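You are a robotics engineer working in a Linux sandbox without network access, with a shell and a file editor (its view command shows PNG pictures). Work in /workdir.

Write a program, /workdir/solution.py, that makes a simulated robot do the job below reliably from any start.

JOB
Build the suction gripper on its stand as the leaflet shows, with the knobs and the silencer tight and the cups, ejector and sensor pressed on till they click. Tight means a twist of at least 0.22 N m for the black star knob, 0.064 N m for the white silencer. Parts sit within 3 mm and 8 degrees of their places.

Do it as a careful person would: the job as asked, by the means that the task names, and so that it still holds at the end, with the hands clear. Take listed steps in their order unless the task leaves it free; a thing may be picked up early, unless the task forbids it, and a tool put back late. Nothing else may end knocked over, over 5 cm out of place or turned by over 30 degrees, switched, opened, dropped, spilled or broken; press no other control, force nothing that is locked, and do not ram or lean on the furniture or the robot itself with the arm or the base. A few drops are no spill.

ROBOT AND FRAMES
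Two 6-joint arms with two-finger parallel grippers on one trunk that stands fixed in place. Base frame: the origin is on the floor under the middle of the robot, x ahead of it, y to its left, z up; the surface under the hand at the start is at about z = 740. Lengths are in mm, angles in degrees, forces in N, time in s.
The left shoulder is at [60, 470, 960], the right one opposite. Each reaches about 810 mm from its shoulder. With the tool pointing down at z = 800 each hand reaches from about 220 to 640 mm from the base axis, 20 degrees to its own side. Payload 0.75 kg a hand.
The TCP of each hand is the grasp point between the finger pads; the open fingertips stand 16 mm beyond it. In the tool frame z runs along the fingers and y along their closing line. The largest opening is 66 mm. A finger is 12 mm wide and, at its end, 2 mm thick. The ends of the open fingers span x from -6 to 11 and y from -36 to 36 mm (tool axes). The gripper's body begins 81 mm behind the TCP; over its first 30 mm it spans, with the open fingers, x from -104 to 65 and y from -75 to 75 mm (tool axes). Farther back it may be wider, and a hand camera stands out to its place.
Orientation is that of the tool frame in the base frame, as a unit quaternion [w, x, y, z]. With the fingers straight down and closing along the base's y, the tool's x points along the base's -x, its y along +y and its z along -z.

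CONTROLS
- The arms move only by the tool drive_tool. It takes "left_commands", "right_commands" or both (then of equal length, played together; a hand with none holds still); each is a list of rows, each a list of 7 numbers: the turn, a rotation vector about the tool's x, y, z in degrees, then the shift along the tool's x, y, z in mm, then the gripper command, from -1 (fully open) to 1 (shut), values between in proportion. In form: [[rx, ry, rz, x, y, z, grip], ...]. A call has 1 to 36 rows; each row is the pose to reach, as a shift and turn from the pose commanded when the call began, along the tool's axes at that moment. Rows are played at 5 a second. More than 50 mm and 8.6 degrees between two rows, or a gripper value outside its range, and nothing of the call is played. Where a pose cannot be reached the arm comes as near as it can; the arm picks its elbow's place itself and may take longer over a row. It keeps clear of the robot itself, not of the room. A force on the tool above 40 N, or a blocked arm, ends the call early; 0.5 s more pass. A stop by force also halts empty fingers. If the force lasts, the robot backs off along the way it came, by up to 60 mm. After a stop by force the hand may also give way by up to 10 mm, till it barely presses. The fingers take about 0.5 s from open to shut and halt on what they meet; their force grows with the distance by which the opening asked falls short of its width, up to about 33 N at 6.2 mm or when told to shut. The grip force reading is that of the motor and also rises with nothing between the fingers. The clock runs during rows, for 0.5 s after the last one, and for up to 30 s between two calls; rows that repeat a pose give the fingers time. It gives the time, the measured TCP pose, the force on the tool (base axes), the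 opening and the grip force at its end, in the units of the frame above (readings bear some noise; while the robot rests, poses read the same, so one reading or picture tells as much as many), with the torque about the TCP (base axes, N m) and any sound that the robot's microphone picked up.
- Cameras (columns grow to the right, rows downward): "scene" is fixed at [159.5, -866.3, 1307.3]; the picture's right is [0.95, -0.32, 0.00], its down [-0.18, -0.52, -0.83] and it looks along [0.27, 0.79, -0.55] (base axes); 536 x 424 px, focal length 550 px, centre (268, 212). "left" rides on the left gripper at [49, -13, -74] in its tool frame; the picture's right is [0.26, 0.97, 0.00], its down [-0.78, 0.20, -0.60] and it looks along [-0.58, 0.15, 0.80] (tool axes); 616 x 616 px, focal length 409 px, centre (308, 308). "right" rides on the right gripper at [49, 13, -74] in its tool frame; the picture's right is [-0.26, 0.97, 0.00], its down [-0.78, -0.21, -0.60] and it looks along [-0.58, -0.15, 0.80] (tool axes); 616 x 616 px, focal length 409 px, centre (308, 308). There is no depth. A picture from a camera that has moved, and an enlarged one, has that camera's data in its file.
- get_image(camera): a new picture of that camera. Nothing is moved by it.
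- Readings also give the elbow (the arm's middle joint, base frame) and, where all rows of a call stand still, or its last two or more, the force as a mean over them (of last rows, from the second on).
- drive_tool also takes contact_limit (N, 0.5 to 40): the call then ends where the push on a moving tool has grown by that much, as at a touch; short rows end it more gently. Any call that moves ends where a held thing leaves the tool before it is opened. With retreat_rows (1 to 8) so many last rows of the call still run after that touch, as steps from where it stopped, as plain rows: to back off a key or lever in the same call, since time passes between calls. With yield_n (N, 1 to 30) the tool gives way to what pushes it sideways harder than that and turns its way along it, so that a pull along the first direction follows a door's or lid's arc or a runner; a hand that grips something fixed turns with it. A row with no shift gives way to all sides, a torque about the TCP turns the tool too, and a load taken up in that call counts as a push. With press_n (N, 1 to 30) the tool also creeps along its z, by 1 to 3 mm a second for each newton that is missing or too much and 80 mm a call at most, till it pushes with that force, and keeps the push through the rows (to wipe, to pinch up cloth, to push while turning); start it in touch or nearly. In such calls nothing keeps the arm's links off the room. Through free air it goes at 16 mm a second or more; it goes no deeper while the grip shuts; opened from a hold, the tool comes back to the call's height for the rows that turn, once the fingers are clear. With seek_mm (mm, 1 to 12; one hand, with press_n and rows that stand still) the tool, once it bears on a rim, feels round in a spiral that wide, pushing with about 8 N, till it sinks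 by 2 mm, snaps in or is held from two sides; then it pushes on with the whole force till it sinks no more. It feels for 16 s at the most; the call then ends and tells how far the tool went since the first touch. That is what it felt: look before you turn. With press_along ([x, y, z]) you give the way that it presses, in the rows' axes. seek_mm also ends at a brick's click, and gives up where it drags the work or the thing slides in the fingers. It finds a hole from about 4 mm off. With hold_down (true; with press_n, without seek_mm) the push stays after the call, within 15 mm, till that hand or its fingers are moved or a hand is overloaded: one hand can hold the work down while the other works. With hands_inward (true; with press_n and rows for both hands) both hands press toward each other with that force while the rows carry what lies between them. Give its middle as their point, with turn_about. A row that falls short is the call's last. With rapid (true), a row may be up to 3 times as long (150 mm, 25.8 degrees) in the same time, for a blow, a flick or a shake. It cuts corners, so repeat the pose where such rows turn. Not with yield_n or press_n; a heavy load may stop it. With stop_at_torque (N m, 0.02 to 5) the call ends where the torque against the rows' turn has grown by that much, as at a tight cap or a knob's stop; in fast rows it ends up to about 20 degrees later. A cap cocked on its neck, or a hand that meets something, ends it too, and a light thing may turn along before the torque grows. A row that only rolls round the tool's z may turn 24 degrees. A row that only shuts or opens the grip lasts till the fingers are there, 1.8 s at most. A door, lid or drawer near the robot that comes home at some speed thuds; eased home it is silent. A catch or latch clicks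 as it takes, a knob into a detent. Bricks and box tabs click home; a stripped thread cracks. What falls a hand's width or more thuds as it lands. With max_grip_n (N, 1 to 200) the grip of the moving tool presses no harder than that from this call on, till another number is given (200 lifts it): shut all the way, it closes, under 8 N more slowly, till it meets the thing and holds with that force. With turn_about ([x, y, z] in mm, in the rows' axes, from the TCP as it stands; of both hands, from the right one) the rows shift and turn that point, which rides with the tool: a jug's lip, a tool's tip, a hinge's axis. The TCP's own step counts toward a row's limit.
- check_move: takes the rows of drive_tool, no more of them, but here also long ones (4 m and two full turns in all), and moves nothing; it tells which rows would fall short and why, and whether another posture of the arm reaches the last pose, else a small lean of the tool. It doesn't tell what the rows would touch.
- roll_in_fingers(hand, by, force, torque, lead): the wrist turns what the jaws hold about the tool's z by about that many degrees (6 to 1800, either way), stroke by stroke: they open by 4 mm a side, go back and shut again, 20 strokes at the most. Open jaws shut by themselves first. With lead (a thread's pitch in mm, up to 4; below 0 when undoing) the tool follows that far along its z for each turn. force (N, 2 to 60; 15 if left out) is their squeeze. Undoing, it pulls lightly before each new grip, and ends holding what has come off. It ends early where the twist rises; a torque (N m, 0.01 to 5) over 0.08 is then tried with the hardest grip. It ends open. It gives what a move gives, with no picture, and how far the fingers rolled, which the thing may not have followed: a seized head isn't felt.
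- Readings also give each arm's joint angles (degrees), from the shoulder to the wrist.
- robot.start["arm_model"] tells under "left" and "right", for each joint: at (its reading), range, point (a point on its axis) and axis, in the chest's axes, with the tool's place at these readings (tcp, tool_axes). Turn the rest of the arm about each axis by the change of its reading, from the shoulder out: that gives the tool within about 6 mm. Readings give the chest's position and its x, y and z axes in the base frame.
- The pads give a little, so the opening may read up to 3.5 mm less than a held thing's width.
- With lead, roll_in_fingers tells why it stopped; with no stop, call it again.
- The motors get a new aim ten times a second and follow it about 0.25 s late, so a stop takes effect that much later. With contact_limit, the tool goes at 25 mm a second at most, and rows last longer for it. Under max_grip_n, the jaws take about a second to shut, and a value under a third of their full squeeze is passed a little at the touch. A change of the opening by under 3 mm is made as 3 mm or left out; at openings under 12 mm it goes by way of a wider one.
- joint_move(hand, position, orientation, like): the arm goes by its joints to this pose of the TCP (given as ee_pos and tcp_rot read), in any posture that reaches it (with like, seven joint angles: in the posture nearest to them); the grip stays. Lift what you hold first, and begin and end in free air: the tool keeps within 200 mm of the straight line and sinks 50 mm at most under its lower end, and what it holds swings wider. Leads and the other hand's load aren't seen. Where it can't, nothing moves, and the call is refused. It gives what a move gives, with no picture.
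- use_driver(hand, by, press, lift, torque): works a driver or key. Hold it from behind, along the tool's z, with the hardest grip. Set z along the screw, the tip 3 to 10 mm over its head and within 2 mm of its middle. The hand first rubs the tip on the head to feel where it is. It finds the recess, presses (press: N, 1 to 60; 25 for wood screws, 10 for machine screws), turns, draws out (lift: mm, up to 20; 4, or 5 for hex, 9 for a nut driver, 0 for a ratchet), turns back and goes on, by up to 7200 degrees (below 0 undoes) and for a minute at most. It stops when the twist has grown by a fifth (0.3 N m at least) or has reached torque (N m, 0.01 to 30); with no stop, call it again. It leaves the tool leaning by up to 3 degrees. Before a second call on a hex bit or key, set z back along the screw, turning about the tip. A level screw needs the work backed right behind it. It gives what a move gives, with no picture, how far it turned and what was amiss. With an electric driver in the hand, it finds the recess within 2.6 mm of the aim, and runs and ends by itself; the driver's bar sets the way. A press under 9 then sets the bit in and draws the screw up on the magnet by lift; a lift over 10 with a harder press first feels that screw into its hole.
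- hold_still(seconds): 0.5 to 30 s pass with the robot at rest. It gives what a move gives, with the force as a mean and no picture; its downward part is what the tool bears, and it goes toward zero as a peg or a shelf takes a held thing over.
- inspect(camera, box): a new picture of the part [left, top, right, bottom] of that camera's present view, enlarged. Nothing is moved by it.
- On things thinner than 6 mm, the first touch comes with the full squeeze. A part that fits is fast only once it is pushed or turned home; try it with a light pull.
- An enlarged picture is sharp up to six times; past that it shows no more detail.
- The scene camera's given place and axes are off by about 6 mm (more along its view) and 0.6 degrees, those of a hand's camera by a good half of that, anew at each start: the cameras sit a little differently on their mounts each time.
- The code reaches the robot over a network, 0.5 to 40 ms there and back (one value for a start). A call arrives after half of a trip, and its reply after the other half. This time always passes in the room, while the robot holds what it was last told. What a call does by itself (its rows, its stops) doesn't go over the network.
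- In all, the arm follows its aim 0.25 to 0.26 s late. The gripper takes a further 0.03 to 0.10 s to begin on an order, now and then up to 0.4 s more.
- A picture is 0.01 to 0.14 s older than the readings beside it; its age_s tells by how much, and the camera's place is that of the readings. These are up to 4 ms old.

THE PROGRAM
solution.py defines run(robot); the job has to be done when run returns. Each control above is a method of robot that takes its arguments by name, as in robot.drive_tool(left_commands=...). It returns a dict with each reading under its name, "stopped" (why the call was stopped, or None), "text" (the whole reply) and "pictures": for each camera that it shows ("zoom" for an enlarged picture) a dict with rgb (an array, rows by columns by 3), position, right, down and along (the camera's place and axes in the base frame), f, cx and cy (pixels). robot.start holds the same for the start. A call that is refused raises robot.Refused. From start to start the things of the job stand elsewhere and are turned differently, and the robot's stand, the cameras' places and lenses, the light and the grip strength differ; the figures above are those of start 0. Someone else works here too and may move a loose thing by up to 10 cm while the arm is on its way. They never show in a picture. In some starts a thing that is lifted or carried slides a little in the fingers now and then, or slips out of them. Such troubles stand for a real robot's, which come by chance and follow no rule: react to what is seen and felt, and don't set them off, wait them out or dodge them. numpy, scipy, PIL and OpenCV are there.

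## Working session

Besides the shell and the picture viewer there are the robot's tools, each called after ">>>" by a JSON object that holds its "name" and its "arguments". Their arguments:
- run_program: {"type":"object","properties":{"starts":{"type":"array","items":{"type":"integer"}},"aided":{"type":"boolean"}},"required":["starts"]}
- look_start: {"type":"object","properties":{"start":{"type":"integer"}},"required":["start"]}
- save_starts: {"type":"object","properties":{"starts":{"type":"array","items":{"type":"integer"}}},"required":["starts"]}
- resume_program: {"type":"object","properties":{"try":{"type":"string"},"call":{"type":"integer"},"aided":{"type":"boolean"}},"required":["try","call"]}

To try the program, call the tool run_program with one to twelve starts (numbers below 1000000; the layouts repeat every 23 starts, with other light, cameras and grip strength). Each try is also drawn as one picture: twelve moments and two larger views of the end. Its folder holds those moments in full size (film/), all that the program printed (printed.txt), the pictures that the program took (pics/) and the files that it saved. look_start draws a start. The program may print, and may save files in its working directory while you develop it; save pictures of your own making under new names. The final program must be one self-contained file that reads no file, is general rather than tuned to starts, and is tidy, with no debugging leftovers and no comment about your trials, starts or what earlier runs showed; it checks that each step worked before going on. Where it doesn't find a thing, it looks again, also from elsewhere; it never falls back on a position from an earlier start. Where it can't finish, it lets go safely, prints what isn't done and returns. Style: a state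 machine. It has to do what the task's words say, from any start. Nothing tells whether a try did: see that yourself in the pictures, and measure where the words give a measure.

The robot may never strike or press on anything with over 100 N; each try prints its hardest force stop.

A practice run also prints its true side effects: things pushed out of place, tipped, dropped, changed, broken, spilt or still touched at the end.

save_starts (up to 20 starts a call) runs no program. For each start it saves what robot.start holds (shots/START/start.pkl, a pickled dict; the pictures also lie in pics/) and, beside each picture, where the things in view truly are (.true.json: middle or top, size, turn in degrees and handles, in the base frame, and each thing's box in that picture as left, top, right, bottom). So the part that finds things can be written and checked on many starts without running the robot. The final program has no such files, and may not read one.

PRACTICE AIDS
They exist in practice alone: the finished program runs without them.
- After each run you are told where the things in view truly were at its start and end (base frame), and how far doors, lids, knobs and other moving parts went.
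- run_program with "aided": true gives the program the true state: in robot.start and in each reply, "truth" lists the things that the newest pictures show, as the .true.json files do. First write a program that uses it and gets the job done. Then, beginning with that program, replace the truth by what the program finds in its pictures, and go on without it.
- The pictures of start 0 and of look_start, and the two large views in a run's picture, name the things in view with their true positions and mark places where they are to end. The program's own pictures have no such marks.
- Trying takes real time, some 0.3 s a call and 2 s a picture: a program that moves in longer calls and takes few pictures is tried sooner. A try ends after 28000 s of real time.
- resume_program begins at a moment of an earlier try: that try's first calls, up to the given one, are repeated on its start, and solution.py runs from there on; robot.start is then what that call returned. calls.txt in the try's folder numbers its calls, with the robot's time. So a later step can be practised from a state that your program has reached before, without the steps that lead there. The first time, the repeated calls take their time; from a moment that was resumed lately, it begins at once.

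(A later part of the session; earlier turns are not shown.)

```bash
cd /workdir && cat dev/p1_geom.py dev/p2_vision.py
```

```text
"""Builds the suction gripper on its stand, in the order of the leaflet.

The hand cameras fit solid models of the stand, the parts and the fingers to the edges in their pictures.
These fits calibrate the arms and guide every grasp and every insertion. A state machine takes each part
from the table to its seat, checks the outcome and repeats the steps that failed.
Lengths are in mm, angles in degrees, forces in N.
"""
import copy
import itertools

import cv2
import numpy as np
from scipy.optimize import least_squares, linear_sum_assignment
from scipy.spatial import ConvexHull
from scipy.spatial.transform import Rotation

TABLE = 740.0
TIP = np.array([3.6, 0.0, 15.5])  # middle between the fingertips, in the tool frame
EX, EY, EZ = np.eye(3)
norm = np.linalg.norm


# ---------------------------------------------------------------- poses

def turn(vector):
    """Rotation matrix of a rotation vector."""
    return cv2.Rodrigues(np.radians(np.asarray(vector, float)))[0]


def turn_vector(matrix):
    return np.degrees(Rotation.from_matrix(matrix[:3, :3]).as_rotvec())


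def nearest_rotation(axes):
    left, _, right = np.linalg.svd(np.array(axes, float).T)
    return left @ right


def pose(position=(0, 0, 0), rotation=np.eye(3)):
    result = np.eye(4)
    result[:3, :3], result[:3, 3] = rotation, position
    return result


def shift(x=0.0, y=0.0, z=0.0):
    return pose((x, y, z))


def spin(x=0.0, y=0.0, z=0.0):
    return pose(rotation=turn((x, y, z)))


def step(vector):
    """Pose made of a rotation vector and a shift."""
    return pose(vector[3:6], turn(vector[:3]))


def step_vector(transform):
    return np.r_[turn_vector(transform), transform[:3, 3]]


def inv(transform):
    rotation = transform[:3, :3].T
    return pose(-rotation @ transform[:3, 3], rotation)


def apply(transform, points):
    return np.asarray(points, float) @ transform[:3, :3].T + transform[:3, 3]


def unit(vector):
    return vector / np.maximum(norm(vector, axis=-1, keepdims=True), 1e-9)


def wrap(angle, period=360.0):
    return (angle + period / 2) % period - period / 2


def heading(vector):
    return float(np.degrees(np.arctan2(vector[1], vector[0])))


def angle_between(a, b):
    return float(np.degrees(np.arccos(np.clip(unit(a) @ unit(b), -1, 1))))


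def align(a, b):
    """Smallest rotation that takes direction a to direction b."""
    return turn(unit(np.cross(a, b)) * angle_between(a, b))


def tool_down(position, yaw):
    """Tool pose with the fingers down; the hand camera looks along the heading yaw."""
    return pose(position, turn((0, 0, yaw)) @ np.diag([-1.0, 1.0, -1.0]))


# ---------------------------------------------------------------- solids

class Solid:
    """A convex body of one material."""

    def __init__(self, material, corners):
        self.material = material
        self.corners = np.asarray(corners, float)
        self.hull = ConvexHull(self.corners)
        self.planes = np.unique(self.hull.equations.round(5), axis=0)


def surface(solids, spacing):
    """Points spread over the faces of solids."""
    points = [solid.corners for solid in solids]
    for solid in solids:
        for a, b, c in solid.corners[solid.hull.simplices]:
            count = int(norm([b - a, c - a, c - b], axis=1).max() / spacing) + 1
            i, j = np.tril_indices(count + 1)
            points.append(a + (np.outer(i - j, b - a) + np.outer(j, c - a)) / count)
    points = np.vstack(points)
    return points[np.unique(np.floor(points / spacing), axis=0, return_index=True)[1]]


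def box(material, xs, ys, zs):
    return Solid(material, [(x, y, z) for x in xs for y in ys for z in zs])


def round_solid(material, rings, centre=(0, 0), sides=24):
    """A solid of revolution through the given (radius, height) rings."""
    angles = np.arange(sides) * 2 * np.pi / sides
    circle = np.c_[np.cos(angles), np.sin(angles)] * 2 / (1 + np.cos(np.pi / sides))
    return Solid(material, np.vstack([np.c_[centre + r * circle, np.full(sides, z)] for r, z in rings]))


def rod(material, radius, bottom, top, centre=(0, 0), sides=24):
    return round_solid(material, [(radius, bottom), (radius, top)], centre, sides)


def finger_tips(width, material="unknown"):
    """The tapered ends of both fingers in the tool frame."""
    tip = [(x, y, TIP[2]) for x in (-1.3, 8.5) for y in (0.1, 1.7)]
    root = [(x, y, -40.0) for x in (-21.7, 19.3) for y in (5.7, 26.3)]
    return [Solid(material, [(x, side * (width / 2 + y), z) for x, y, z in tip + root]) for side in (1, -1)]


def finger_roots(width):
    """The thick ends of both fingers, which hide the lower part of a hand camera's picture."""
    section = [(-24, -36), (19, -38), (27, -43), (31, -52), (28, -62), (-24, -78), (18, -78)]
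    return [Solid("unknown", [(x, side * (width / 2 + y), z) for x, z in section for y in (5, 30)]) for side in (1, -1)]


FINGER = np.vstack([surface(finger_tips(0)[:1], 4.0), surface(finger_roots(0)[:1], 10.0)])
PALM = surface([box("unknown", (-24, 24), (-77, 77), (-112, -78)), box("unknown", (20, 67), (-24, 24), (-112, -66)),
                box("unknown", (-106, -20), (-25, 25), (-145, -100)), rod("unknown", 42, -240, -112, sides=8)], 12.0)


def hand_points(width):
    """Points on the hand's surface in the tool frame."""
    finger = FINGER + (0, width / 2, 0)
    return np.vstack([finger, finger * (1, -1, 1), PALM])


# ---------------------------------------------------------------- the stand and the parts

PLATE, BEAM = 11.0, 50.0  # tops of the stand's plate and of the beam, above the table
STUD_Y, PIN_X, FRAME_Y, RING_Y = 110.0, 66.0, 28.0, -46.0
BAR, PIN_TOP = 12.0, 58.0  # heights on a cross arm


def cradle_solids():
    solids = [box("metal", (-90, 90), (-180, 180), (3, PLATE)), rod("unknown", 32, PLATE, 35, sides=12)]
    for end in (1, -1):
        solids += [box("cream", (-35.8, 35.8), (end * 60.3, end * 159.7), (PLATE, 35)),
                   box("cream", (-20, 20), (end * 150.5, end * 159.7), (35, 44))]
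        for side in (1, -1):
            solids += [rod("cream", 10.8, PLATE, BEAM - 1, (side * PIN_X, end * STUD_Y), 16),
                       rod("black", 4.8, PLATE, PLATE + 0.4, (side * 75, end * 165), 12),
                       box("cream", (side * 25.5, side * 35.8), (end * 60.3, end * 84.7), (35, 44))]
    return solids


def beam_solids():
    solids = [box("metal", (-24, 24), (-149, 149), (BEAM - 1.5, BEAM)), box("unknown", (-24, 24), (-149, 149), (35, BEAM - 1.5))]
    for end in (1, -1):
        solids += [rod("unknown", 4.2, BEAM, BEAM + 25, (0, end * STUD_Y), 8),
                   box("black", (end * 11.8, end * 13.9), (FRAME_Y - 30.9, FRAME_Y + 30.9), (BEAM, BEAM + 5.5)),
                   box("black", (-13.9, 13.9), (FRAME_Y + end * 28.8, FRAME_Y + end * 30.9), (BEAM, BEAM + 5.5))]
        solids += [box("unknown", (-24, 24), end * STUD_Y + side * np.array([14.0, 18.5]), (BEAM, BEAM + 3)) for side in (1, -1)]
    for start in range(0, 360, 30):
        angles = np.radians([start, start + 15, start + 30])
        wall = [(13.4, a) for a in angles] + [(10.1, a) for a in angles[::2]]
        solids.append(Solid("black", [(r * np.cos(a), RING_Y + r * np.sin(a), z)
                                      for r, a in wall for z in (BEAM, BEAM + 12)]))
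    return solids


def lobe(middle):
    """A sixth of a star knob's head."""
    rim = [(turn((0, 0, middle + angle))[:2, 0], 16.45 + 1.4 * np.cos(np.radians(6 * angle))) for angle in (-30, -13, -6, 0, 6, 13, 30)]
    corners = [(*way * (radius - less), z) for way, radius in rim for less, z in ((0.8, 14), (0, 14.7), (0, 23.7), (2.6, 26))]
    return Solid("black", corners + [(0, 0, 14), (0, 0, 26)])


CRADLE, ON_BEAM = cradle_solids(), beam_solids()  # the beam has a little play in its cradle
STAND = CRADLE + ON_BEAM
SHEET = np.array([424.0, 300.0, 27.0])  # the leaflet's width and height, and how far it leans back
SHEET_RISE = SHEET[1] * np.array([np.sin(np.radians(SHEET[2])), 0, np.cos(np.radians(SHEET[2]))])
LEAFLET = [Solid("white", [corner + (0, side * SHEET[0] / 2, 0) for side in (1, -1)
                           for corner in (np.zeros(3), SHEET_RISE, SHEET_RISE * (1, 1, 0))])]

# Each part stands on the origin of its frame with z up, as it sits in the finished gripper.
SHAPES = {
    "arm": [box("red", (-85, 85), (-13, 13), (0, BAR))]
    + [round_solid("steel", [(3.9, BAR), (3.9, PIN_TOP - 1.5), (2.5, PIN_TOP)], (x, 0), 16) for x in (PIN_X, -PIN_X)],
    "knob": [rod("black", 9, 0, 14)] + [lobe(angle) for angle in range(0, 360, 60)],
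    "sensor": [round_solid("steel", [(8, 0), (9, 1), (9, 36)]), round_solid("yellow", [(8.4, 36), (8.4, 43.3), (7.7, 44)])],
    "ejector": [box("grey", (-28, 28), (-11, 11), (0, 26)), round_solid("brass", [(3.6, 26), (3.6, 33.7), (2.4, 35)])]
    + [rod("navy", 5.5, 26, 29, (x, 0), 16) for x in (20, -20)],
    "silencer": [rod("black", 9, 0, 9.5), round_solid("white", [(8.9, 9.5), (8.9, 32.5), (7.9, 33.6)])],
    "spring": [rod("green", 6.5, 0, 22)],
    "collar": [rod("brass", 8, 0, 12)] + [rod("unknown", 4.6, z - 0.05, z + 0.05, sides=12) for z in (0, 12)],
    "cup": [rod("blue", 8.9, 0, 12.4)] + [round_solid("blue", [(9, z - 3), (13.45, z), (9, z + 3)]) for z in (15.4, 21.5)]
    + [round_solid("blue", [(9, 23.5), (14.9, 28.5), (14.9, 29)])],
}
HEIGHTS = {kind: max(solid.corners[:, 2].max() for solid in solids) for kind, solids in SHAPES.items()}
SKINS = {kind: surface(solids, 4.0) for kind, solids in SHAPES.items()}
PERIODS = {"arm": 180, "ejector": 180, "knob": 60}  # the other parts are round
REVERSIBLE = ("spring", "collar")


def nearest_twin(kind, place, like):
    """Of the poses that a part's symmetry makes alike, the one that is turned most nearly like another."""
    relative = inv(place) @ like
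    yaw = heading((relative[0, 0] + relative[1, 1], relative[1, 0] - relative[0, 1]))
    return place @ spin(z=yaw - wrap(yaw, PERIODS[kind]) if kind in PERIODS else yaw)


def resting(kind, tilt=(0, 0, 0)):
    """Pose of a part that rests on a level surface, with its middle above the origin."""
    place = spin(*tilt) @ shift(z=-HEIGHTS[kind] / 2)
    return shift(z=-min(apply(place, solid.corners)[:, 2].min() for solid in SHAPES[kind])) @ place


# The ways in which a part can rest besides standing upright.
TILTS = {"arm": [(101, 0, 0)], "knob": [(0, 90, 0), (0, 180, 0)], "ejector": [(90, 0, 0), (0, 90, 0)],
         "cup": [(0, 80, 0), (0, 180, 0)]}
RESTS = {kind: [resting(kind, tilt) for tilt in [(0, 0, 0)] + TILTS.get(kind, [(0, 90, 0)])] for kind in SHAPES}


# ---------------------------------------------------------------- edges in pictures

# Look of each material: red against green, yellow against blue, brightness.
LOOKS = {
    "table": (-0.04, 0.0, 0.0), "metal": (0.0, -0.02, 0.0), "steel": (0.0, 0.0, 0.0),
    "cream": (0.0, 0.17, 0.0), "brass": (0.25, 0.75, 0.0), "yellow": (0.2, 0.75, 0.0),
    "red": (1.2, 0.5, 0.0), "blue": (-0.45, -0.85, 0.0), "navy": (-0.05, -0.6, 0.0), "green": (-0.6, 0.1, 0.0),
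    "grey": (0.0, -0.11, 0.0), "white": (0.0, 0.0, 0.15), "black": (0.0, 0.0, -0.4), "unknown": (0.0, 0.0, 0.0),
}


def edge_strength(change, contrast):
    """How much a change of look across an edge (0 to 1) speaks for an edge with the expected contrast."""
    expected = (change * contrast).sum(-1) / np.maximum((contrast ** 2).sum(-1), 0.02)
    return np.maximum(np.tanh(expected / 0.3), 0.6 * np.tanh(norm(change, axis=-1) / 0.05) * (expected > -0.1))


class View:
    """A picture with its optics; points are given in the camera's frame."""

    def __init__(self, picture, gains=(1.0, 1.0, 1.0)):
        self.rgb = picture["rgb"]
        self.f = float(picture["f"])
        self.centre = np.array([picture["cx"], picture["cy"]]) - 0.5
        self.read = pose(picture["position"], nearest_rotation([picture[k] for k in ("right", "down", "along")]))
        self.size = np.array(self.rgb.shape[1::-1])
        self.balance(gains)

    def balance(self, gains):
        self.colour = cv2.GaussianBlur(self.rgb.astype(np.float32), (0, 0), 0.7) * np.float32(gains)
        red, green, blue = cv2.split(self.colour)
        self.light = (red + green + blue) / 3
        level = self.light + 18
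        self.looks = cv2.merge([(red - green) / level, ((red + green) / 2 - blue) / level, 0.3 * np.log(level)])

    def project(self, points):
        points = np.asarray(points, float)
        return self.centre + self.f * points[..., :2] / np.maximum(points[..., 2:], 1.0)

    def rays(self, pixels):
        pixels = np.asarray(pixels, float)
        return np.concatenate([(pixels - self.centre) / self.f, np.ones(pixels.shape[:-1] + (1,))], axis=-1)

    def inside(self, pixels, margin=0.0):
        return np.all((pixels >= margin) & (pixels <= self.size - 1 - margin), axis=-1)

    def sample(self, image, pixels):
        pixels = np.float32(pixels)
        return cv2.remap(image, pixels[..., 0], pixels[..., 1], cv2.INTER_LINEAR, borderMode=cv2.BORDER_REPLICATE)

    def strips(self, image, pixels, normals, offsets):
        """The image along each normal, averaged over a strip three pixels wide."""
        lines = pixels[:, None] + offsets[None, :, None] * normals[:, None]
        tangents = (normals[:, ::-1] * (1, -1))[:, None]
        return sum(self.sample(image, lines + side * tangents) for side in (-1, 0, 1)) / 3

    def cast(self, bodies, pixels):
        """Index of the first solid behind each pixel (-1 for none), counted through the (solids, pose) bodies."""
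        rays = self.rays(pixels)
        depth, hit, index = np.full(len(rays), np.inf), np.full(len(rays), -1), -1
        for solids, place in bodies:
            eye, local = inv(place)[:3, 3], rays @ place[:3, :3]
            for solid in solids:
                index += 1
                corners = apply(place, solid.corners)
                if corners[:, 2].max() < 2:
                    continue
                near = np.arange(len(rays))
                if corners[:, 2].min() > 2:
                    outline = self.project(corners)
                    near = np.flatnonzero(np.all((pixels >= outline.min(0)) & (pixels <= outline.max(0)), axis=1))
                if not len(near):
                    continue
                slope = local[near] @ solid.planes[:, :3].T
                crossing = -(solid.planes[:, :3] @ eye + solid.planes[:, 3]) / np.where(slope == 0, 1e-12, slope)
                enter = np.where(slope < 0, crossing, 0).max(1)
                leave = np.where(slope >= 0, crossing, np.inf).min(1)
                first = (enter < leave) & (enter < depth[near])
                depth[near[first]], hit[near[first]] = enter[first], index
        return hit

    def outline(self, bodies, spacing=5.0):
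        """Visible outline points of the first body: place in that body, normal in the picture, expected contrast."""
        solids, place = bodies[0]
        points, normals, owners, sources = [], [], [], []
        for index, solid in enumerate(solids):
            corners = apply(place, solid.corners)
            pixels = self.project(corners)
            outside = np.any(pixels.max(0) < 0) or np.any(pixels.min(0) > self.size)
            if outside or corners[:, 2].min() < 15 or solid.material == "unknown":
                continue
            start = cv2.convexHull(np.float32(pixels), returnPoints=False).ravel()
            end = np.roll(start, -1)
            sides = pixels[end] - pixels[start]
            reached = np.r_[0, np.cumsum(norm(sides, axis=1))]
            count = max(8, int(reached[-1] / spacing))
            along = (np.arange(count) + 0.5) * reached[-1] / count
            side = np.searchsorted(reached, along) - 1
            share = ((along - reached[side]) / (reached[side + 1] - reached[side]))[:, None]
            points.append(solid.corners[start[side]] * (1 - share) + solid.corners[end[side]] * share)
            normals.append(unit(sides[side][:, ::-1] * (1, -1)))
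            owners.append(np.full(count, index))
            sources.append(np.c_[np.full(count, index), start[side], end[side], share])
        if not points:
            return np.zeros((0, 3)), np.zeros((0, 2)), np.zeros((0, 3))
        points, normals, owners, sources = map(np.concatenate, (points, normals, owners, sources))
        pixels = self.project(apply(place, points))
        keep = self.inside(pixels, 4)
        points, normals, owners, pixels, sources = (a[keep] for a in (points, normals, owners, pixels, sources))
        offsets = (-0.6, -1.8, 0.6, 2.5)
        hits = self.cast(bodies, np.vstack([pixels + d * normals for d in offsets])).reshape(len(offsets), -1)
        names = np.array([s.material for group, _ in bodies for s in group] + ["table"])
        looks = np.array([LOOKS[name] for name in names])
        contrast = looks[hits[0]] - looks[hits[2]]
        keep = (hits[0] == owners) & (names[hits[0]] == names[hits[1]]) & (names[hits[2]] == names[hits[3]])
        inner, outer = names[hits[0]], names[hits[2]]
        keep &= ((norm(contrast, axis=1) > 0.09) | (inner == "steel")) & (inner != outer) & (outer != "unknown")
        self.sources = sources[keep]
        return points[keep], normals[keep], contrast[keep]

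    def edges(self, pixels, normals, contrast, reach):
        """Offset along each normal to the likeliest edge, and how clear that edge is."""
        offsets = np.arange(-reach - 1.5, reach + 1.51, 0.5)
        looks = self.strips(self.looks, pixels, normals, offsets)
        strength = edge_strength(looks[:, :-4] - looks[:, 4:], contrast[:, None])
        peaks = (strength[:, 1:-1] >= strength[:, :-2]) & (strength[:, 1:-1] >= strength[:, 2:])
        strength, offsets = strength[:, 1:-1] * peaks, offsets[3:-3]
        best, rows = (strength * (1 - 0.4 * (offsets / reach) ** 2)).argmax(1), np.arange(len(pixels))
        clarity, found = np.clip((strength[rows, best] - 0.15) / 0.5, 0, 1), offsets[best]
        # Plain colours mix evenly across an edge, so they place it without bias.
        colours = self.strips(self.colour, pixels + found[:, None] * normals, normals, np.arange(-2.5, 2.51, 0.5))
        profile = np.einsum("ijk,ik->ij", colours, unit(colours[:, 1] - colours[:, -2]))
        drop = profile[:, :-2] - profile[:, 2:]
        best = drop[:, 1:-1].argmax(1) + 1
        before, top, after = drop[rows, best - 1], drop[rows, best], drop[rows, best + 1]
        fine = np.clip(0.5 * (before - after) / np.minimum(before - 2 * top + after, -1e-6), -0.5, 0.5)
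        return found + 0.5 * (best - 4 + fine), clarity

    def slide(self, bodies, reach):
        """Moves the first body across the line of sight, by up to reach pixels, to where its outline fits best."""
        place = bodies[0][1]
        points, normals, contrast = self.outline(bodies, 4.0)
        if len(points) < 8:
            return place, 0.0
        points, normals, contrast = (a[::len(points) // 120 + 1] for a in (points, normals, contrast))
        seen = apply(place, points)
        steps = np.arange(-(reach // 1.5), reach // 1.5 + 1) * 1.5
        moves = np.stack(np.meshgrid(steps, steps), axis=-1).reshape(-1, 2)
        pixels, across = self.project(seen)[:, None] + moves, 1.3 * normals[:, None]
        change = self.sample(self.looks, pixels - across) - self.sample(self.looks, pixels + across)
        merit = edge_strength(change, contrast[:, None]).mean(0) * (1 - 0.1 * (norm(moves, axis=1) / reach) ** 2)
        best = merit.argmax()
        return shift(*moves[best] * seen[:, 2].mean() / self.f) @ place, float(merit[best])


class Fit:
    """Pose of a body in the camera's frame, refined from a guess by the edges of its outline.

    spread is the guess's uncertainty about and along the axes of the frame `axes` (given in the body).
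    """

    def __init__(self, view, solids, guess, spread, others=(), reaches=(6, 3, 2), axes=np.eye(4), start=None, spacing=4.0):
        prior = np.diag(1 / np.square(np.asarray(spread, float)))
        self.place, self.information = guess if start is None else start, prior
        self.count, self.support, self.error = 0, 0.0, np.inf
        for reach in reaches:
            points, normals, contrast = view.outline([(solids, self.place), *others], spacing)
            if len(points) < 8:
                self.count, self.support = len(points), 0.0
                return
            pixels = view.project(apply(self.place, points))
            offsets, clarity = view.edges(pixels, normals, contrast, reach)
            targets = (pixels * normals).sum(1) + offsets
            local = apply(inv(axes), points)
            for scale in np.geomspace(max(reach / 2, 0.6), max(reach / 6, 0.6), 5):
                frame = self.place @ axes
                seen = apply(frame, local)
                miss = targets - (view.project(seen) * normals).sum(1)
                slope = np.c_[normals, -(normals * seen[:, :2]).sum(1) / seen[:, 2]] * view.f / seen[:, 2:]
                slope = slope @ frame[:3, :3]
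                slope = np.c_[np.radians(np.cross(local, slope)), slope]
                weight = 0.6 * clarity / (1 + (miss / scale) ** 2) ** 2 / (1 + scale ** 2)
                self.information = prior + (slope.T * weight) @ slope
                pull = prior @ step_vector(inv(guess @ axes) @ frame)
                change = np.linalg.solve(self.information, slope.T @ (weight * miss) - pull)
                self.place = frame @ step(change) @ inv(axes)
        good = (clarity > 0.3) & (abs(miss) < 1.3)
        weight = np.where(norm(contrast, axis=1) > 0.09, 1.0, np.where(good, 0.5, 0.1))  # bare steel may not show at all
        self.count, self.support = int(good.sum()), float(np.average(good, weights=weight))
        self.error = float(np.sqrt(np.mean(miss[good] ** 2))) if good.any() else np.inf
        self.marks = points, normals, targets, good

    @property
    def spread(self):
        return np.sqrt(np.diag(np.linalg.inv(self.information)))


def track(view, solids, guess, spread, others, axes=np.eye(4), reach=8.0, variants=(np.eye(4),)):
    """The best fit of a body within reach (in mm) of a guess, or of variants of it given in the frame `axes`."""
    fits = []
    for variant in variants:
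        start = guess @ axes @ variant @ inv(axes)
        slid, _ = view.slide([(solids, start), *others], reach * view.f / (guess @ axes)[2, 3])
        for begin in (slid, start) if variant is variants[0] else (slid,):
            fits.append(Fit(view, solids, guess, spread, others, (9, 5, 3, 2), axes, begin))
            if fits[-1].support > 0.88 and len(variants) == 1:
                return fits[-1]
    return max(fits, key=lambda fit: fit.support - 0.2 * min(fit.error, 2))
```

```bash
cd /workdir && cat dev/p3_kin.py dev/p4_arm.py dev/p7_travel.py
```

```text
# ---------------------------------------------------------------- arm kinematics

JOINTS = [0, 1, 3, 4, 5, 6]  # the moving ones among the seven that are read


def turns(axis, angles):
    """Rotation matrices about one coordinate axis (0, 1 or 2) for an array of angles."""
    angles = np.radians(angles)
    i, j = (axis + 1) % 3, (axis + 2) % 3
    result = np.zeros(np.shape(angles) + (3, 3))
    result[..., axis, axis] = 1
    result[..., i, i] = result[..., j, j] = np.cos(angles)
    result[..., j, i], result[..., i, j] = np.sin(angles), -np.sin(angles)
    return result


class Chain:
    """Closed-form kinematics of one arm: waist, shoulder, elbow and a spherical wrist. Works on arrays of poses."""

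    def __init__(self, model, chest):
        home, self.limits, axes, points = (np.array(model[key], float)[JOINTS] for key in ("at", "range", "axis", "point"))
        self.shoulder = points[1] + chest
        tool = pose(np.array(model["tcp"]) + chest, nearest_rotation(model["tool_axes"]))
        upper, fore = points[2] - points[1], points[4] - points[2]
        self.upper, self.fore = norm(upper), norm(fore)
        self.wrist = apply(inv(tool), points[4] + chest)
        waist = heading(points[4] - points[1])
        plane = turns(2, waist)
        self.signs = np.sign((axes * [EZ, plane[:, 1], plane[:, 1], fore, plane[:, 1], tool[:3, 2]]).sum(1))
        first, second = (-heading((link @ plane)[::2]) for link in (upper, fore))
        self.zero = np.r_[waist, first, second - first, self.signs[3:] * home[3:]] - self.signs * home
        self.flange = np.eye(3)
        self.flange = self.forward(home)[:3, :3].T @ tool[:3, :3]

    def links(self, joints):
        """Places of the elbow and the wrist, and the forearm's axes."""
        angles = self.zero + self.signs * joints
        plane = turns(2, angles[..., 0])
        forearm = plane @ turns(1, angles[..., 1] + angles[..., 2])
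        elbow = self.shoulder + self.upper * (plane @ turns(1, angles[..., 1]))[..., 0]
        return elbow, elbow + self.fore * forearm[..., 0], forearm

    def forward(self, joints):
        angles = self.zero + self.signs * joints
        _, wrist, forearm = self.links(joints)
        rotation = forearm @ turns(0, angles[..., 3]) @ turns(1, angles[..., 4]) @ turns(0, angles[..., 5]) @ self.flange
        result = np.zeros(wrist.shape[:-1] + (4, 4))
        result[..., :3, :3], result[..., :3, 3], result[..., 3, 3] = rotation, wrist - rotation @ self.wrist, 1
        return result

    def inverse(self, tools):
        """Joint angles with the elbow up and the wrist bent forward; NaN where a pose is out of reach."""
        reach = tools[..., :3, 3] + tools[..., :3, :3] @ self.wrist - self.shoulder
        distance = norm(reach, axis=-1)
        waist = np.degrees(np.arctan2(reach[..., 1], reach[..., 0]))
        slope = -np.degrees(np.arcsin(reach[..., 2] / distance))
        cosines = [(a ** 2 + distance ** 2 - b ** 2) / (2 * a * distance)
                   for a, b in ((self.upper, self.fore), (self.fore, self.upper))]
        first, second = np.degrees(np.arccos(np.where(np.abs(cosines) <= 1, cosines, np.nan)))
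        forearm = turns(2, waist) @ turns(1, slope + second)
        hand = np.swapaxes(forearm, -1, -2) @ tools[..., :3, :3] @ self.flange.T
        wrist = np.degrees([np.arctan2(hand[..., 1, 0], -hand[..., 2, 0]), np.arccos(np.clip(hand[..., 0, 0], -1, 1)),
                            np.arctan2(hand[..., 0, 1], hand[..., 0, 2])])
        return wrap((np.stack([waist, slope - first, first + second, *wrist], axis=-1) - self.zero) * self.signs)


# ---------------------------------------------------------------- moving an arm

OPEN = 66.0  # widest opening of the fingers
REACH = 596.0  # farthest that the wrist is sent from the shoulder
SLACK = np.array([0.3, 0.5, 0.55, 0.2, 0.25, 0.25])  # how far friction lets each joint trail its command
STIFFNESS = np.array([43, 265, 227, 10, 37, 10])  # of each joint, in N m per radian


class Arm:
    """One arm with its fingers and its camera. Poses are true ones; joint angles are those that the motors read."""

    def __init__(self, robot, side):
        self.robot, self.side = robot, side
        self.chain = Chain(robot.start["arm_model"][side], np.round(robot.start["chest position"]))
        self.offsets = np.zeros(6)  # true joint angles minus read ones
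        self.clicked = False
        self.take(robot.start)
        self.given_mount = inv(self.chain.forward(self.joints)) @ View(robot.start["pictures"][side]).read
        self.mount = self.seen_mount = self.given_mount  # the camera in the tool frame
        self.gains = np.ones(3)
        self.command = self.joints
        self.sense = np.zeros(6)  # the way that each joint moved last
        self.opening = OPEN
        self.load = None  # the part in the fingers, placed in the tool frame

    def take(self, reply):
        self.reply = reply
        self.clicked |= any(sound in str(reply.get("heard")) for sound in ("click", "snap"))
        w, x, y, z = reply[self.side + "_tcp_rot"]
        self.position = reply[self.side + "_ee_pos"]
        self.joints = self.chain.inverse(pose(self.position, Rotation.from_quat([x, y, z, w]).as_matrix()))
        read = np.array(reply[self.side + "_joint angles"])[JOINTS]
        if not abs(self.joints - read).max() < 1:
            self.joints = read
        self.width = reply[self.side + "_grip_width"]
        return reply

    def forward(self, joints):
        return self.chain.forward(joints + self.offsets)

    @property
    def tool(self):
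        return self.forward(self.joints)

    def stretch(self, tools):
        """Distance from the shoulder to the wrist."""
        return norm(tools[..., :3, 3] + tools[..., :3, :3] @ self.chain.wrist - self.chain.shoulder, axis=-1)

    def solve(self, tools):
        """Joint angles for tool poses; NaN where the arm would come too near to one of its limits."""
        joints = self.chain.inverse(tools) - self.offsets
        free = np.all((joints > self.chain.limits[:, 0] + 3) & (joints < self.chain.limits[:, 1] - 3), axis=-1)
        free &= (joints[..., 4] > 8) & (joints[..., 2] < 165) & (abs(joints[..., 3]) < 110)
        free &= (abs(joints[..., 5]) < 100) | (joints[..., 4] < 100)
        return np.where((free & (self.stretch(tools) < REACH))[..., None], joints, np.nan)

    def lag(self, joints):
        """How far the command has to lead each joint, against friction and the arm's weight."""
        leverage = max(0.0, norm((self.chain.links(joints)[1] - self.chain.shoulder)[:2]) - 300) / 275
        return self.sense * SLACK + leverage * np.array([0, 0.35 * self.sense[1] - 0.75, 0, 0, 0, 0])

    def recover_command(self, share=1.0):
        """Infers the command that the robot holds from where its joints have come to rest."""
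        self.command = self.command + share * (self.joints + self.lag(self.joints) - self.command)

    def play(self, commands, **options):
        """Sends joint commands, one for each row, in as few calls as the rows allow."""
        commands = list(commands)
        while commands:
            origin, rows = inv(self.chain.forward(self.command)), []
            while commands and len(rows) < 36 and (not rows or norm(rows[-1][:3]) < 158):
                last = commands.pop(0)
                rows.append([*map(float, step_vector(origin @ self.chain.forward(last))), 1 - 2 * self.opening / OPEN])
            self.take(self.robot.drive_tool(**{self.side + "_commands": rows}, **options))
            self.command = last
            if self.reply["stopped"]:
                self.command, self.sense = self.joints, np.zeros(6)
                return False
        return True

    def between(self, start, end, speed):
        """Joint commands from start to end that begin and finish gently; speed is in mm a row."""
        tools = self.chain.forward(np.linspace(start, end, 9))
        steps = np.array([step_vector(inv(a) @ b) for a, b in zip(tools, tools[1:])])
        length = 8 * max(norm(steps[:, 3:], axis=1).max() / speed, norm(steps[:, :3], axis=1).max() / 6.5)
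        shares = np.linspace(0, 1, int(1.5 * length) + 2)[1:, None]
        return list(start + (end - start) * shares ** 2 * (3 - 2 * shares))

    def follow(self, waypoints):
        """Moves through joint waypoints and comes to rest; the last of several legs goes slowly."""
        commands, last, command = [], self.joints, self.command
        for joints in waypoints:
            moving, final = abs(joints - last) > 0.3, joints is waypoints[-1]
            self.sense = np.where(moving, np.sign(joints - last), self.sense)
            speed = 22.0 if final and self.forward(joints)[2, 3] < TABLE + 150 else 45.0
            commands += self.between(command, joints + self.lag(joints), speed)
            commands += commands[-1:] * (5 if final else 2)
            last, command = joints, commands[-1]
        arrived = self.play(commands)
        if arrived:
            self.recover_command(moving)
        return arrived

    def settle(self, target, direction, tolerance=0.9):
        """Comes to rest on the target, with every joint arriving the way it will go on along the direction."""
        goal, before = (self.chain.inverse(shift(*-back * direction) @ target) - self.offsets for back in (0, 3))
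        motion = 6 * (goal - before)
        sense = np.where(motion < -0.1, -1.0, 1.0)
        wind = sense * np.maximum(abs(motion), 0.7)
        for attempt in range(6):
            self.sense = -sense
            commands = self.between(self.command, goal - wind + self.lag(goal), 30.0)
            self.sense = sense
            commands += commands[-1:] + [goal - wind * share + self.lag(goal) for share in (0.6, 0.3, 0.1, 0, 0, 0)]
            if not self.play(commands):
                return False
            miss = self.tool[:3, 3] - target[:3, 3]
            self.recover_command(0.6 if attempt else 0.9)
            if norm(np.cross(miss, direction)) < tolerance * (1 + 0.1 * attempt) and abs(miss @ direction) < 3.5:
                return True
        return norm(miss) < 4

    def advance(self, way, speed=6.0, **options):
        """Shifts the tool in a straight line; joints that turn back take up their slack, idle ones are relaxed."""
        shares = np.linspace(0, 1, int(norm(way) / speed) + 2)
        path = self.chain.inverse(np.array([shift(*way * share) @ self.tool for share in shares]))
        path = path[np.isfinite(path[:, 0])]
        motion, command = path[-1] - path[0], self.command - self.lag(self.joints)
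        self.sense = np.where(abs(motion) > 0.012 * norm(way), np.sign(motion), np.clip(self.sense, -0.3, 0.3))
        commands = list(command + self.lag(self.joints) + path[1:] - path[0]) or [self.command]
        return self.play(commands + commands[-1:] * 2, **options)

    def descend(self, target, speed=5.0, nudges=1):
        """Goes straight down to the height of a tool pose; gives how far above it the tool has stayed."""
        for attempt in range(1 + nudges):
            short = self.tool[2, 3] - target[2, 3]
            if short < 0.7 or not self.advance(-EZ * (min(short, 3.0) if attempt else short), speed):
                break
        return self.tool[2, 3] - target[2, 3]

    def seek(self):
        """Feels round in a spiral for the hole or the pin beneath the load."""
        down = list(map(float, -self.chain.forward(self.command)[2, :3]))
        self.play([self.command] * 5, press_n=8, press_along=down, seek_mm=4)
        self.recover_command()

    def push(self, force):
        """Bears straight down and eases off again; each joint is sent as far beyond its place as its softness asks."""
        levers = self.forward(self.joints + np.eye(6))[:, 2, 3] - self.tool[2, 3]
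        beyond = -force * levers * np.degrees(1) ** 2 / 1000 / STIFFNESS
        start = self.command
        if self.play([start + share * beyond for share in (0.15, 0.3, 0.45, 0.6, 0.75, 0.9, 1, 1, 1, 1)]):
            self.play([start + share * beyond for share in (0.7, 0.4, 0.1, 0.1)])

    def trace(self, path, stride, **options):
        """Follows a path of joint angles, with a row for every so many of its points."""
        commands, path = [], path[np.int32(np.linspace(0, len(path) - 1, (len(path) - 2) // stride + 2))]
        for last, joints in zip([path[0], *path], path):
            self.sense = np.clip((joints - last) / 0.2, -1, 1)
            commands.append(joints + self.lag(joints))
        return self.play(commands[1:] + commands[-1:], rapid=True, **options)

    @property
    def twist(self):
        """The torque on the tool against a clockwise roll, in N m."""
        return -self.tool[:3, 2] @ self.reply[self.side + "_moment"]

    def set_opening(self, opening, **options):
        self.opening = float(np.clip(opening, 0, OPEN))
        self.play([self.command] * 2, **options)

    def picture(self):
        return HandView(self, self.robot.get_image(camera=self.side)["pictures"][self.side])


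class HandView(View):
    """A picture of a hand's camera, with the state of the arm that took it."""

    def __init__(self, arm, picture):
        super().__init__(picture, arm.gains)
        self.arm, self.width = arm, arm.width
        self.joints = arm.chain.inverse(pose(arm.position, (self.read @ inv(arm.given_mount))[:3, :3]))
        if not abs(self.joints - arm.joints).max() < 3:
            self.joints = arm.joints
        self.fingers = finger_tips(self.width + 2) + finger_roots(self.width)

    @property
    def tool(self):
        return self.arm.forward(self.joints)

    @property
    def camera(self):
        return self.tool @ self.arm.mount

    def bodies(self, things=()):
        """The fingers and the given (solids, pose) things of the base frame, in the camera's frame."""
        to_camera = inv(self.camera)
        return [(self.fingers, inv(self.arm.mount))] + [(solids, to_camera @ place) for solids, place in things]

    def hidden(self, bodies, margin):
        """Mask of the pixels that lie on the bodies or within a margin of them."""
        grid = np.stack(np.meshgrid(*(np.arange(1.5, side, 4) for side in self.size)), axis=-1)
        mask = np.uint8(self.cast(bodies, grid.reshape(-1, 2)) >= 0).reshape(grid.shape[:2])
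        mask = cv2.resize(mask, tuple(self.size), interpolation=cv2.INTER_NEAREST)
        return cv2.dilate(mask, cv2.getStructuringElement(cv2.MORPH_ELLIPSE, (2 * margin + 1,) * 2)) > 0

    def pixels(self, points):
        return self.project(apply(inv(self.camera), points))

    def on_level(self, pixels, height):
        """Where the rays through the pixels meet a level plane."""
        camera = self.camera
        rays = self.rays(pixels) @ camera[:3, :3].T
        return camera[:3, 3] + rays * (height - camera[2, 3]) / np.minimum(rays[..., 2:], -1e-3)


# ---------------------------------------------------------------- ways through free air

SIGHT = unit(np.array([-0.3, 0.0, 1.0]))  # a line of sight that the fingers leave free, in the tool frame
BERTH = 25.0  # clearance for fast moves, in which the soft joints cut corners


def facing(arm, point, lean=0.0, roll=0.0, sway=0.0):
    """Tool pose at a point: leaning away from the shoulder, swayed sideways and rolled about the fingers."""
    return tool_down(point, heading(point - arm.chain.shoulder)) @ spin(y=-lean) @ spin(x=sway) @ spin(z=roll)


def viewpoint(arm, point, distance, lean=0.0, roll=0.0, sway=0.0):
    """Tool pose from which the camera sees a point at a distance."""
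    return facing(arm, point, lean, roll, sway) @ shift(*-arm.mount[:3, 3] - distance * SIGHT)


def carried_points(arm):
    """Points on the hand and on its load, in the tool frame."""
    points = hand_points(max(arm.width, arm.opening))
    return points if arm.load is None else np.vstack([points, apply(arm.load.place, SKINS[arm.load.kind])])


def room(obstacles, points, enough):
    """Clearance of points from the obstacles and from the table."""
    return obstacles.clearance(points, min(enough, points[:, 2].min() - TABLE))


def lifted(arm, joints, height):
    """Joint angles for the tool raised to a height, and drawn in as far as the arm's reach asks."""
    tool = arm.forward(joints)
    tool[2, 3] = max(tool[2, 3], height)
    inward = unit((arm.chain.shoulder - tool[:3, 3]) * (1, 1, 0))
    options = arm.solve(np.array([shift(*inward * way) @ tool for way in range(0, 160, 8)]))
    options = options[np.isfinite(options[:, 0])]
    return options[0] if len(options) else joints


def route(arm, goal, obstacles):
    """Joint waypoints that go up, across at the lowest height that leaves a wide berth, and down."""
    points, ways = carried_points(arm), []
    heights = arm.forward(np.array([arm.joints, goal]))[:, 2, 3]
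    for height in [0] + [heights.min() + more for more in (40, 70, 100, 140, 190, 250, 320)]:
        start, end = (lifted(arm, joints, height) for joints in (arm.joints, goal))
        tools = arm.forward(np.linspace(start, end, int(abs(end - start) @ [0.5, 0.4, 0.4, 0.2, 0.2, 0.1]) + 2))
        ways.append((min(room(obstacles, apply(tool, points), BERTH) for tool in tools), height, start, end))
        if ways[-1][0] >= BERTH:
            break
    waypoints = [arm.joints, *max(ways)[2:], goal]
    return [b for a, b in zip(waypoints, waypoints[1:]) if abs(b - a).max() > 0.01] or [goal]
```

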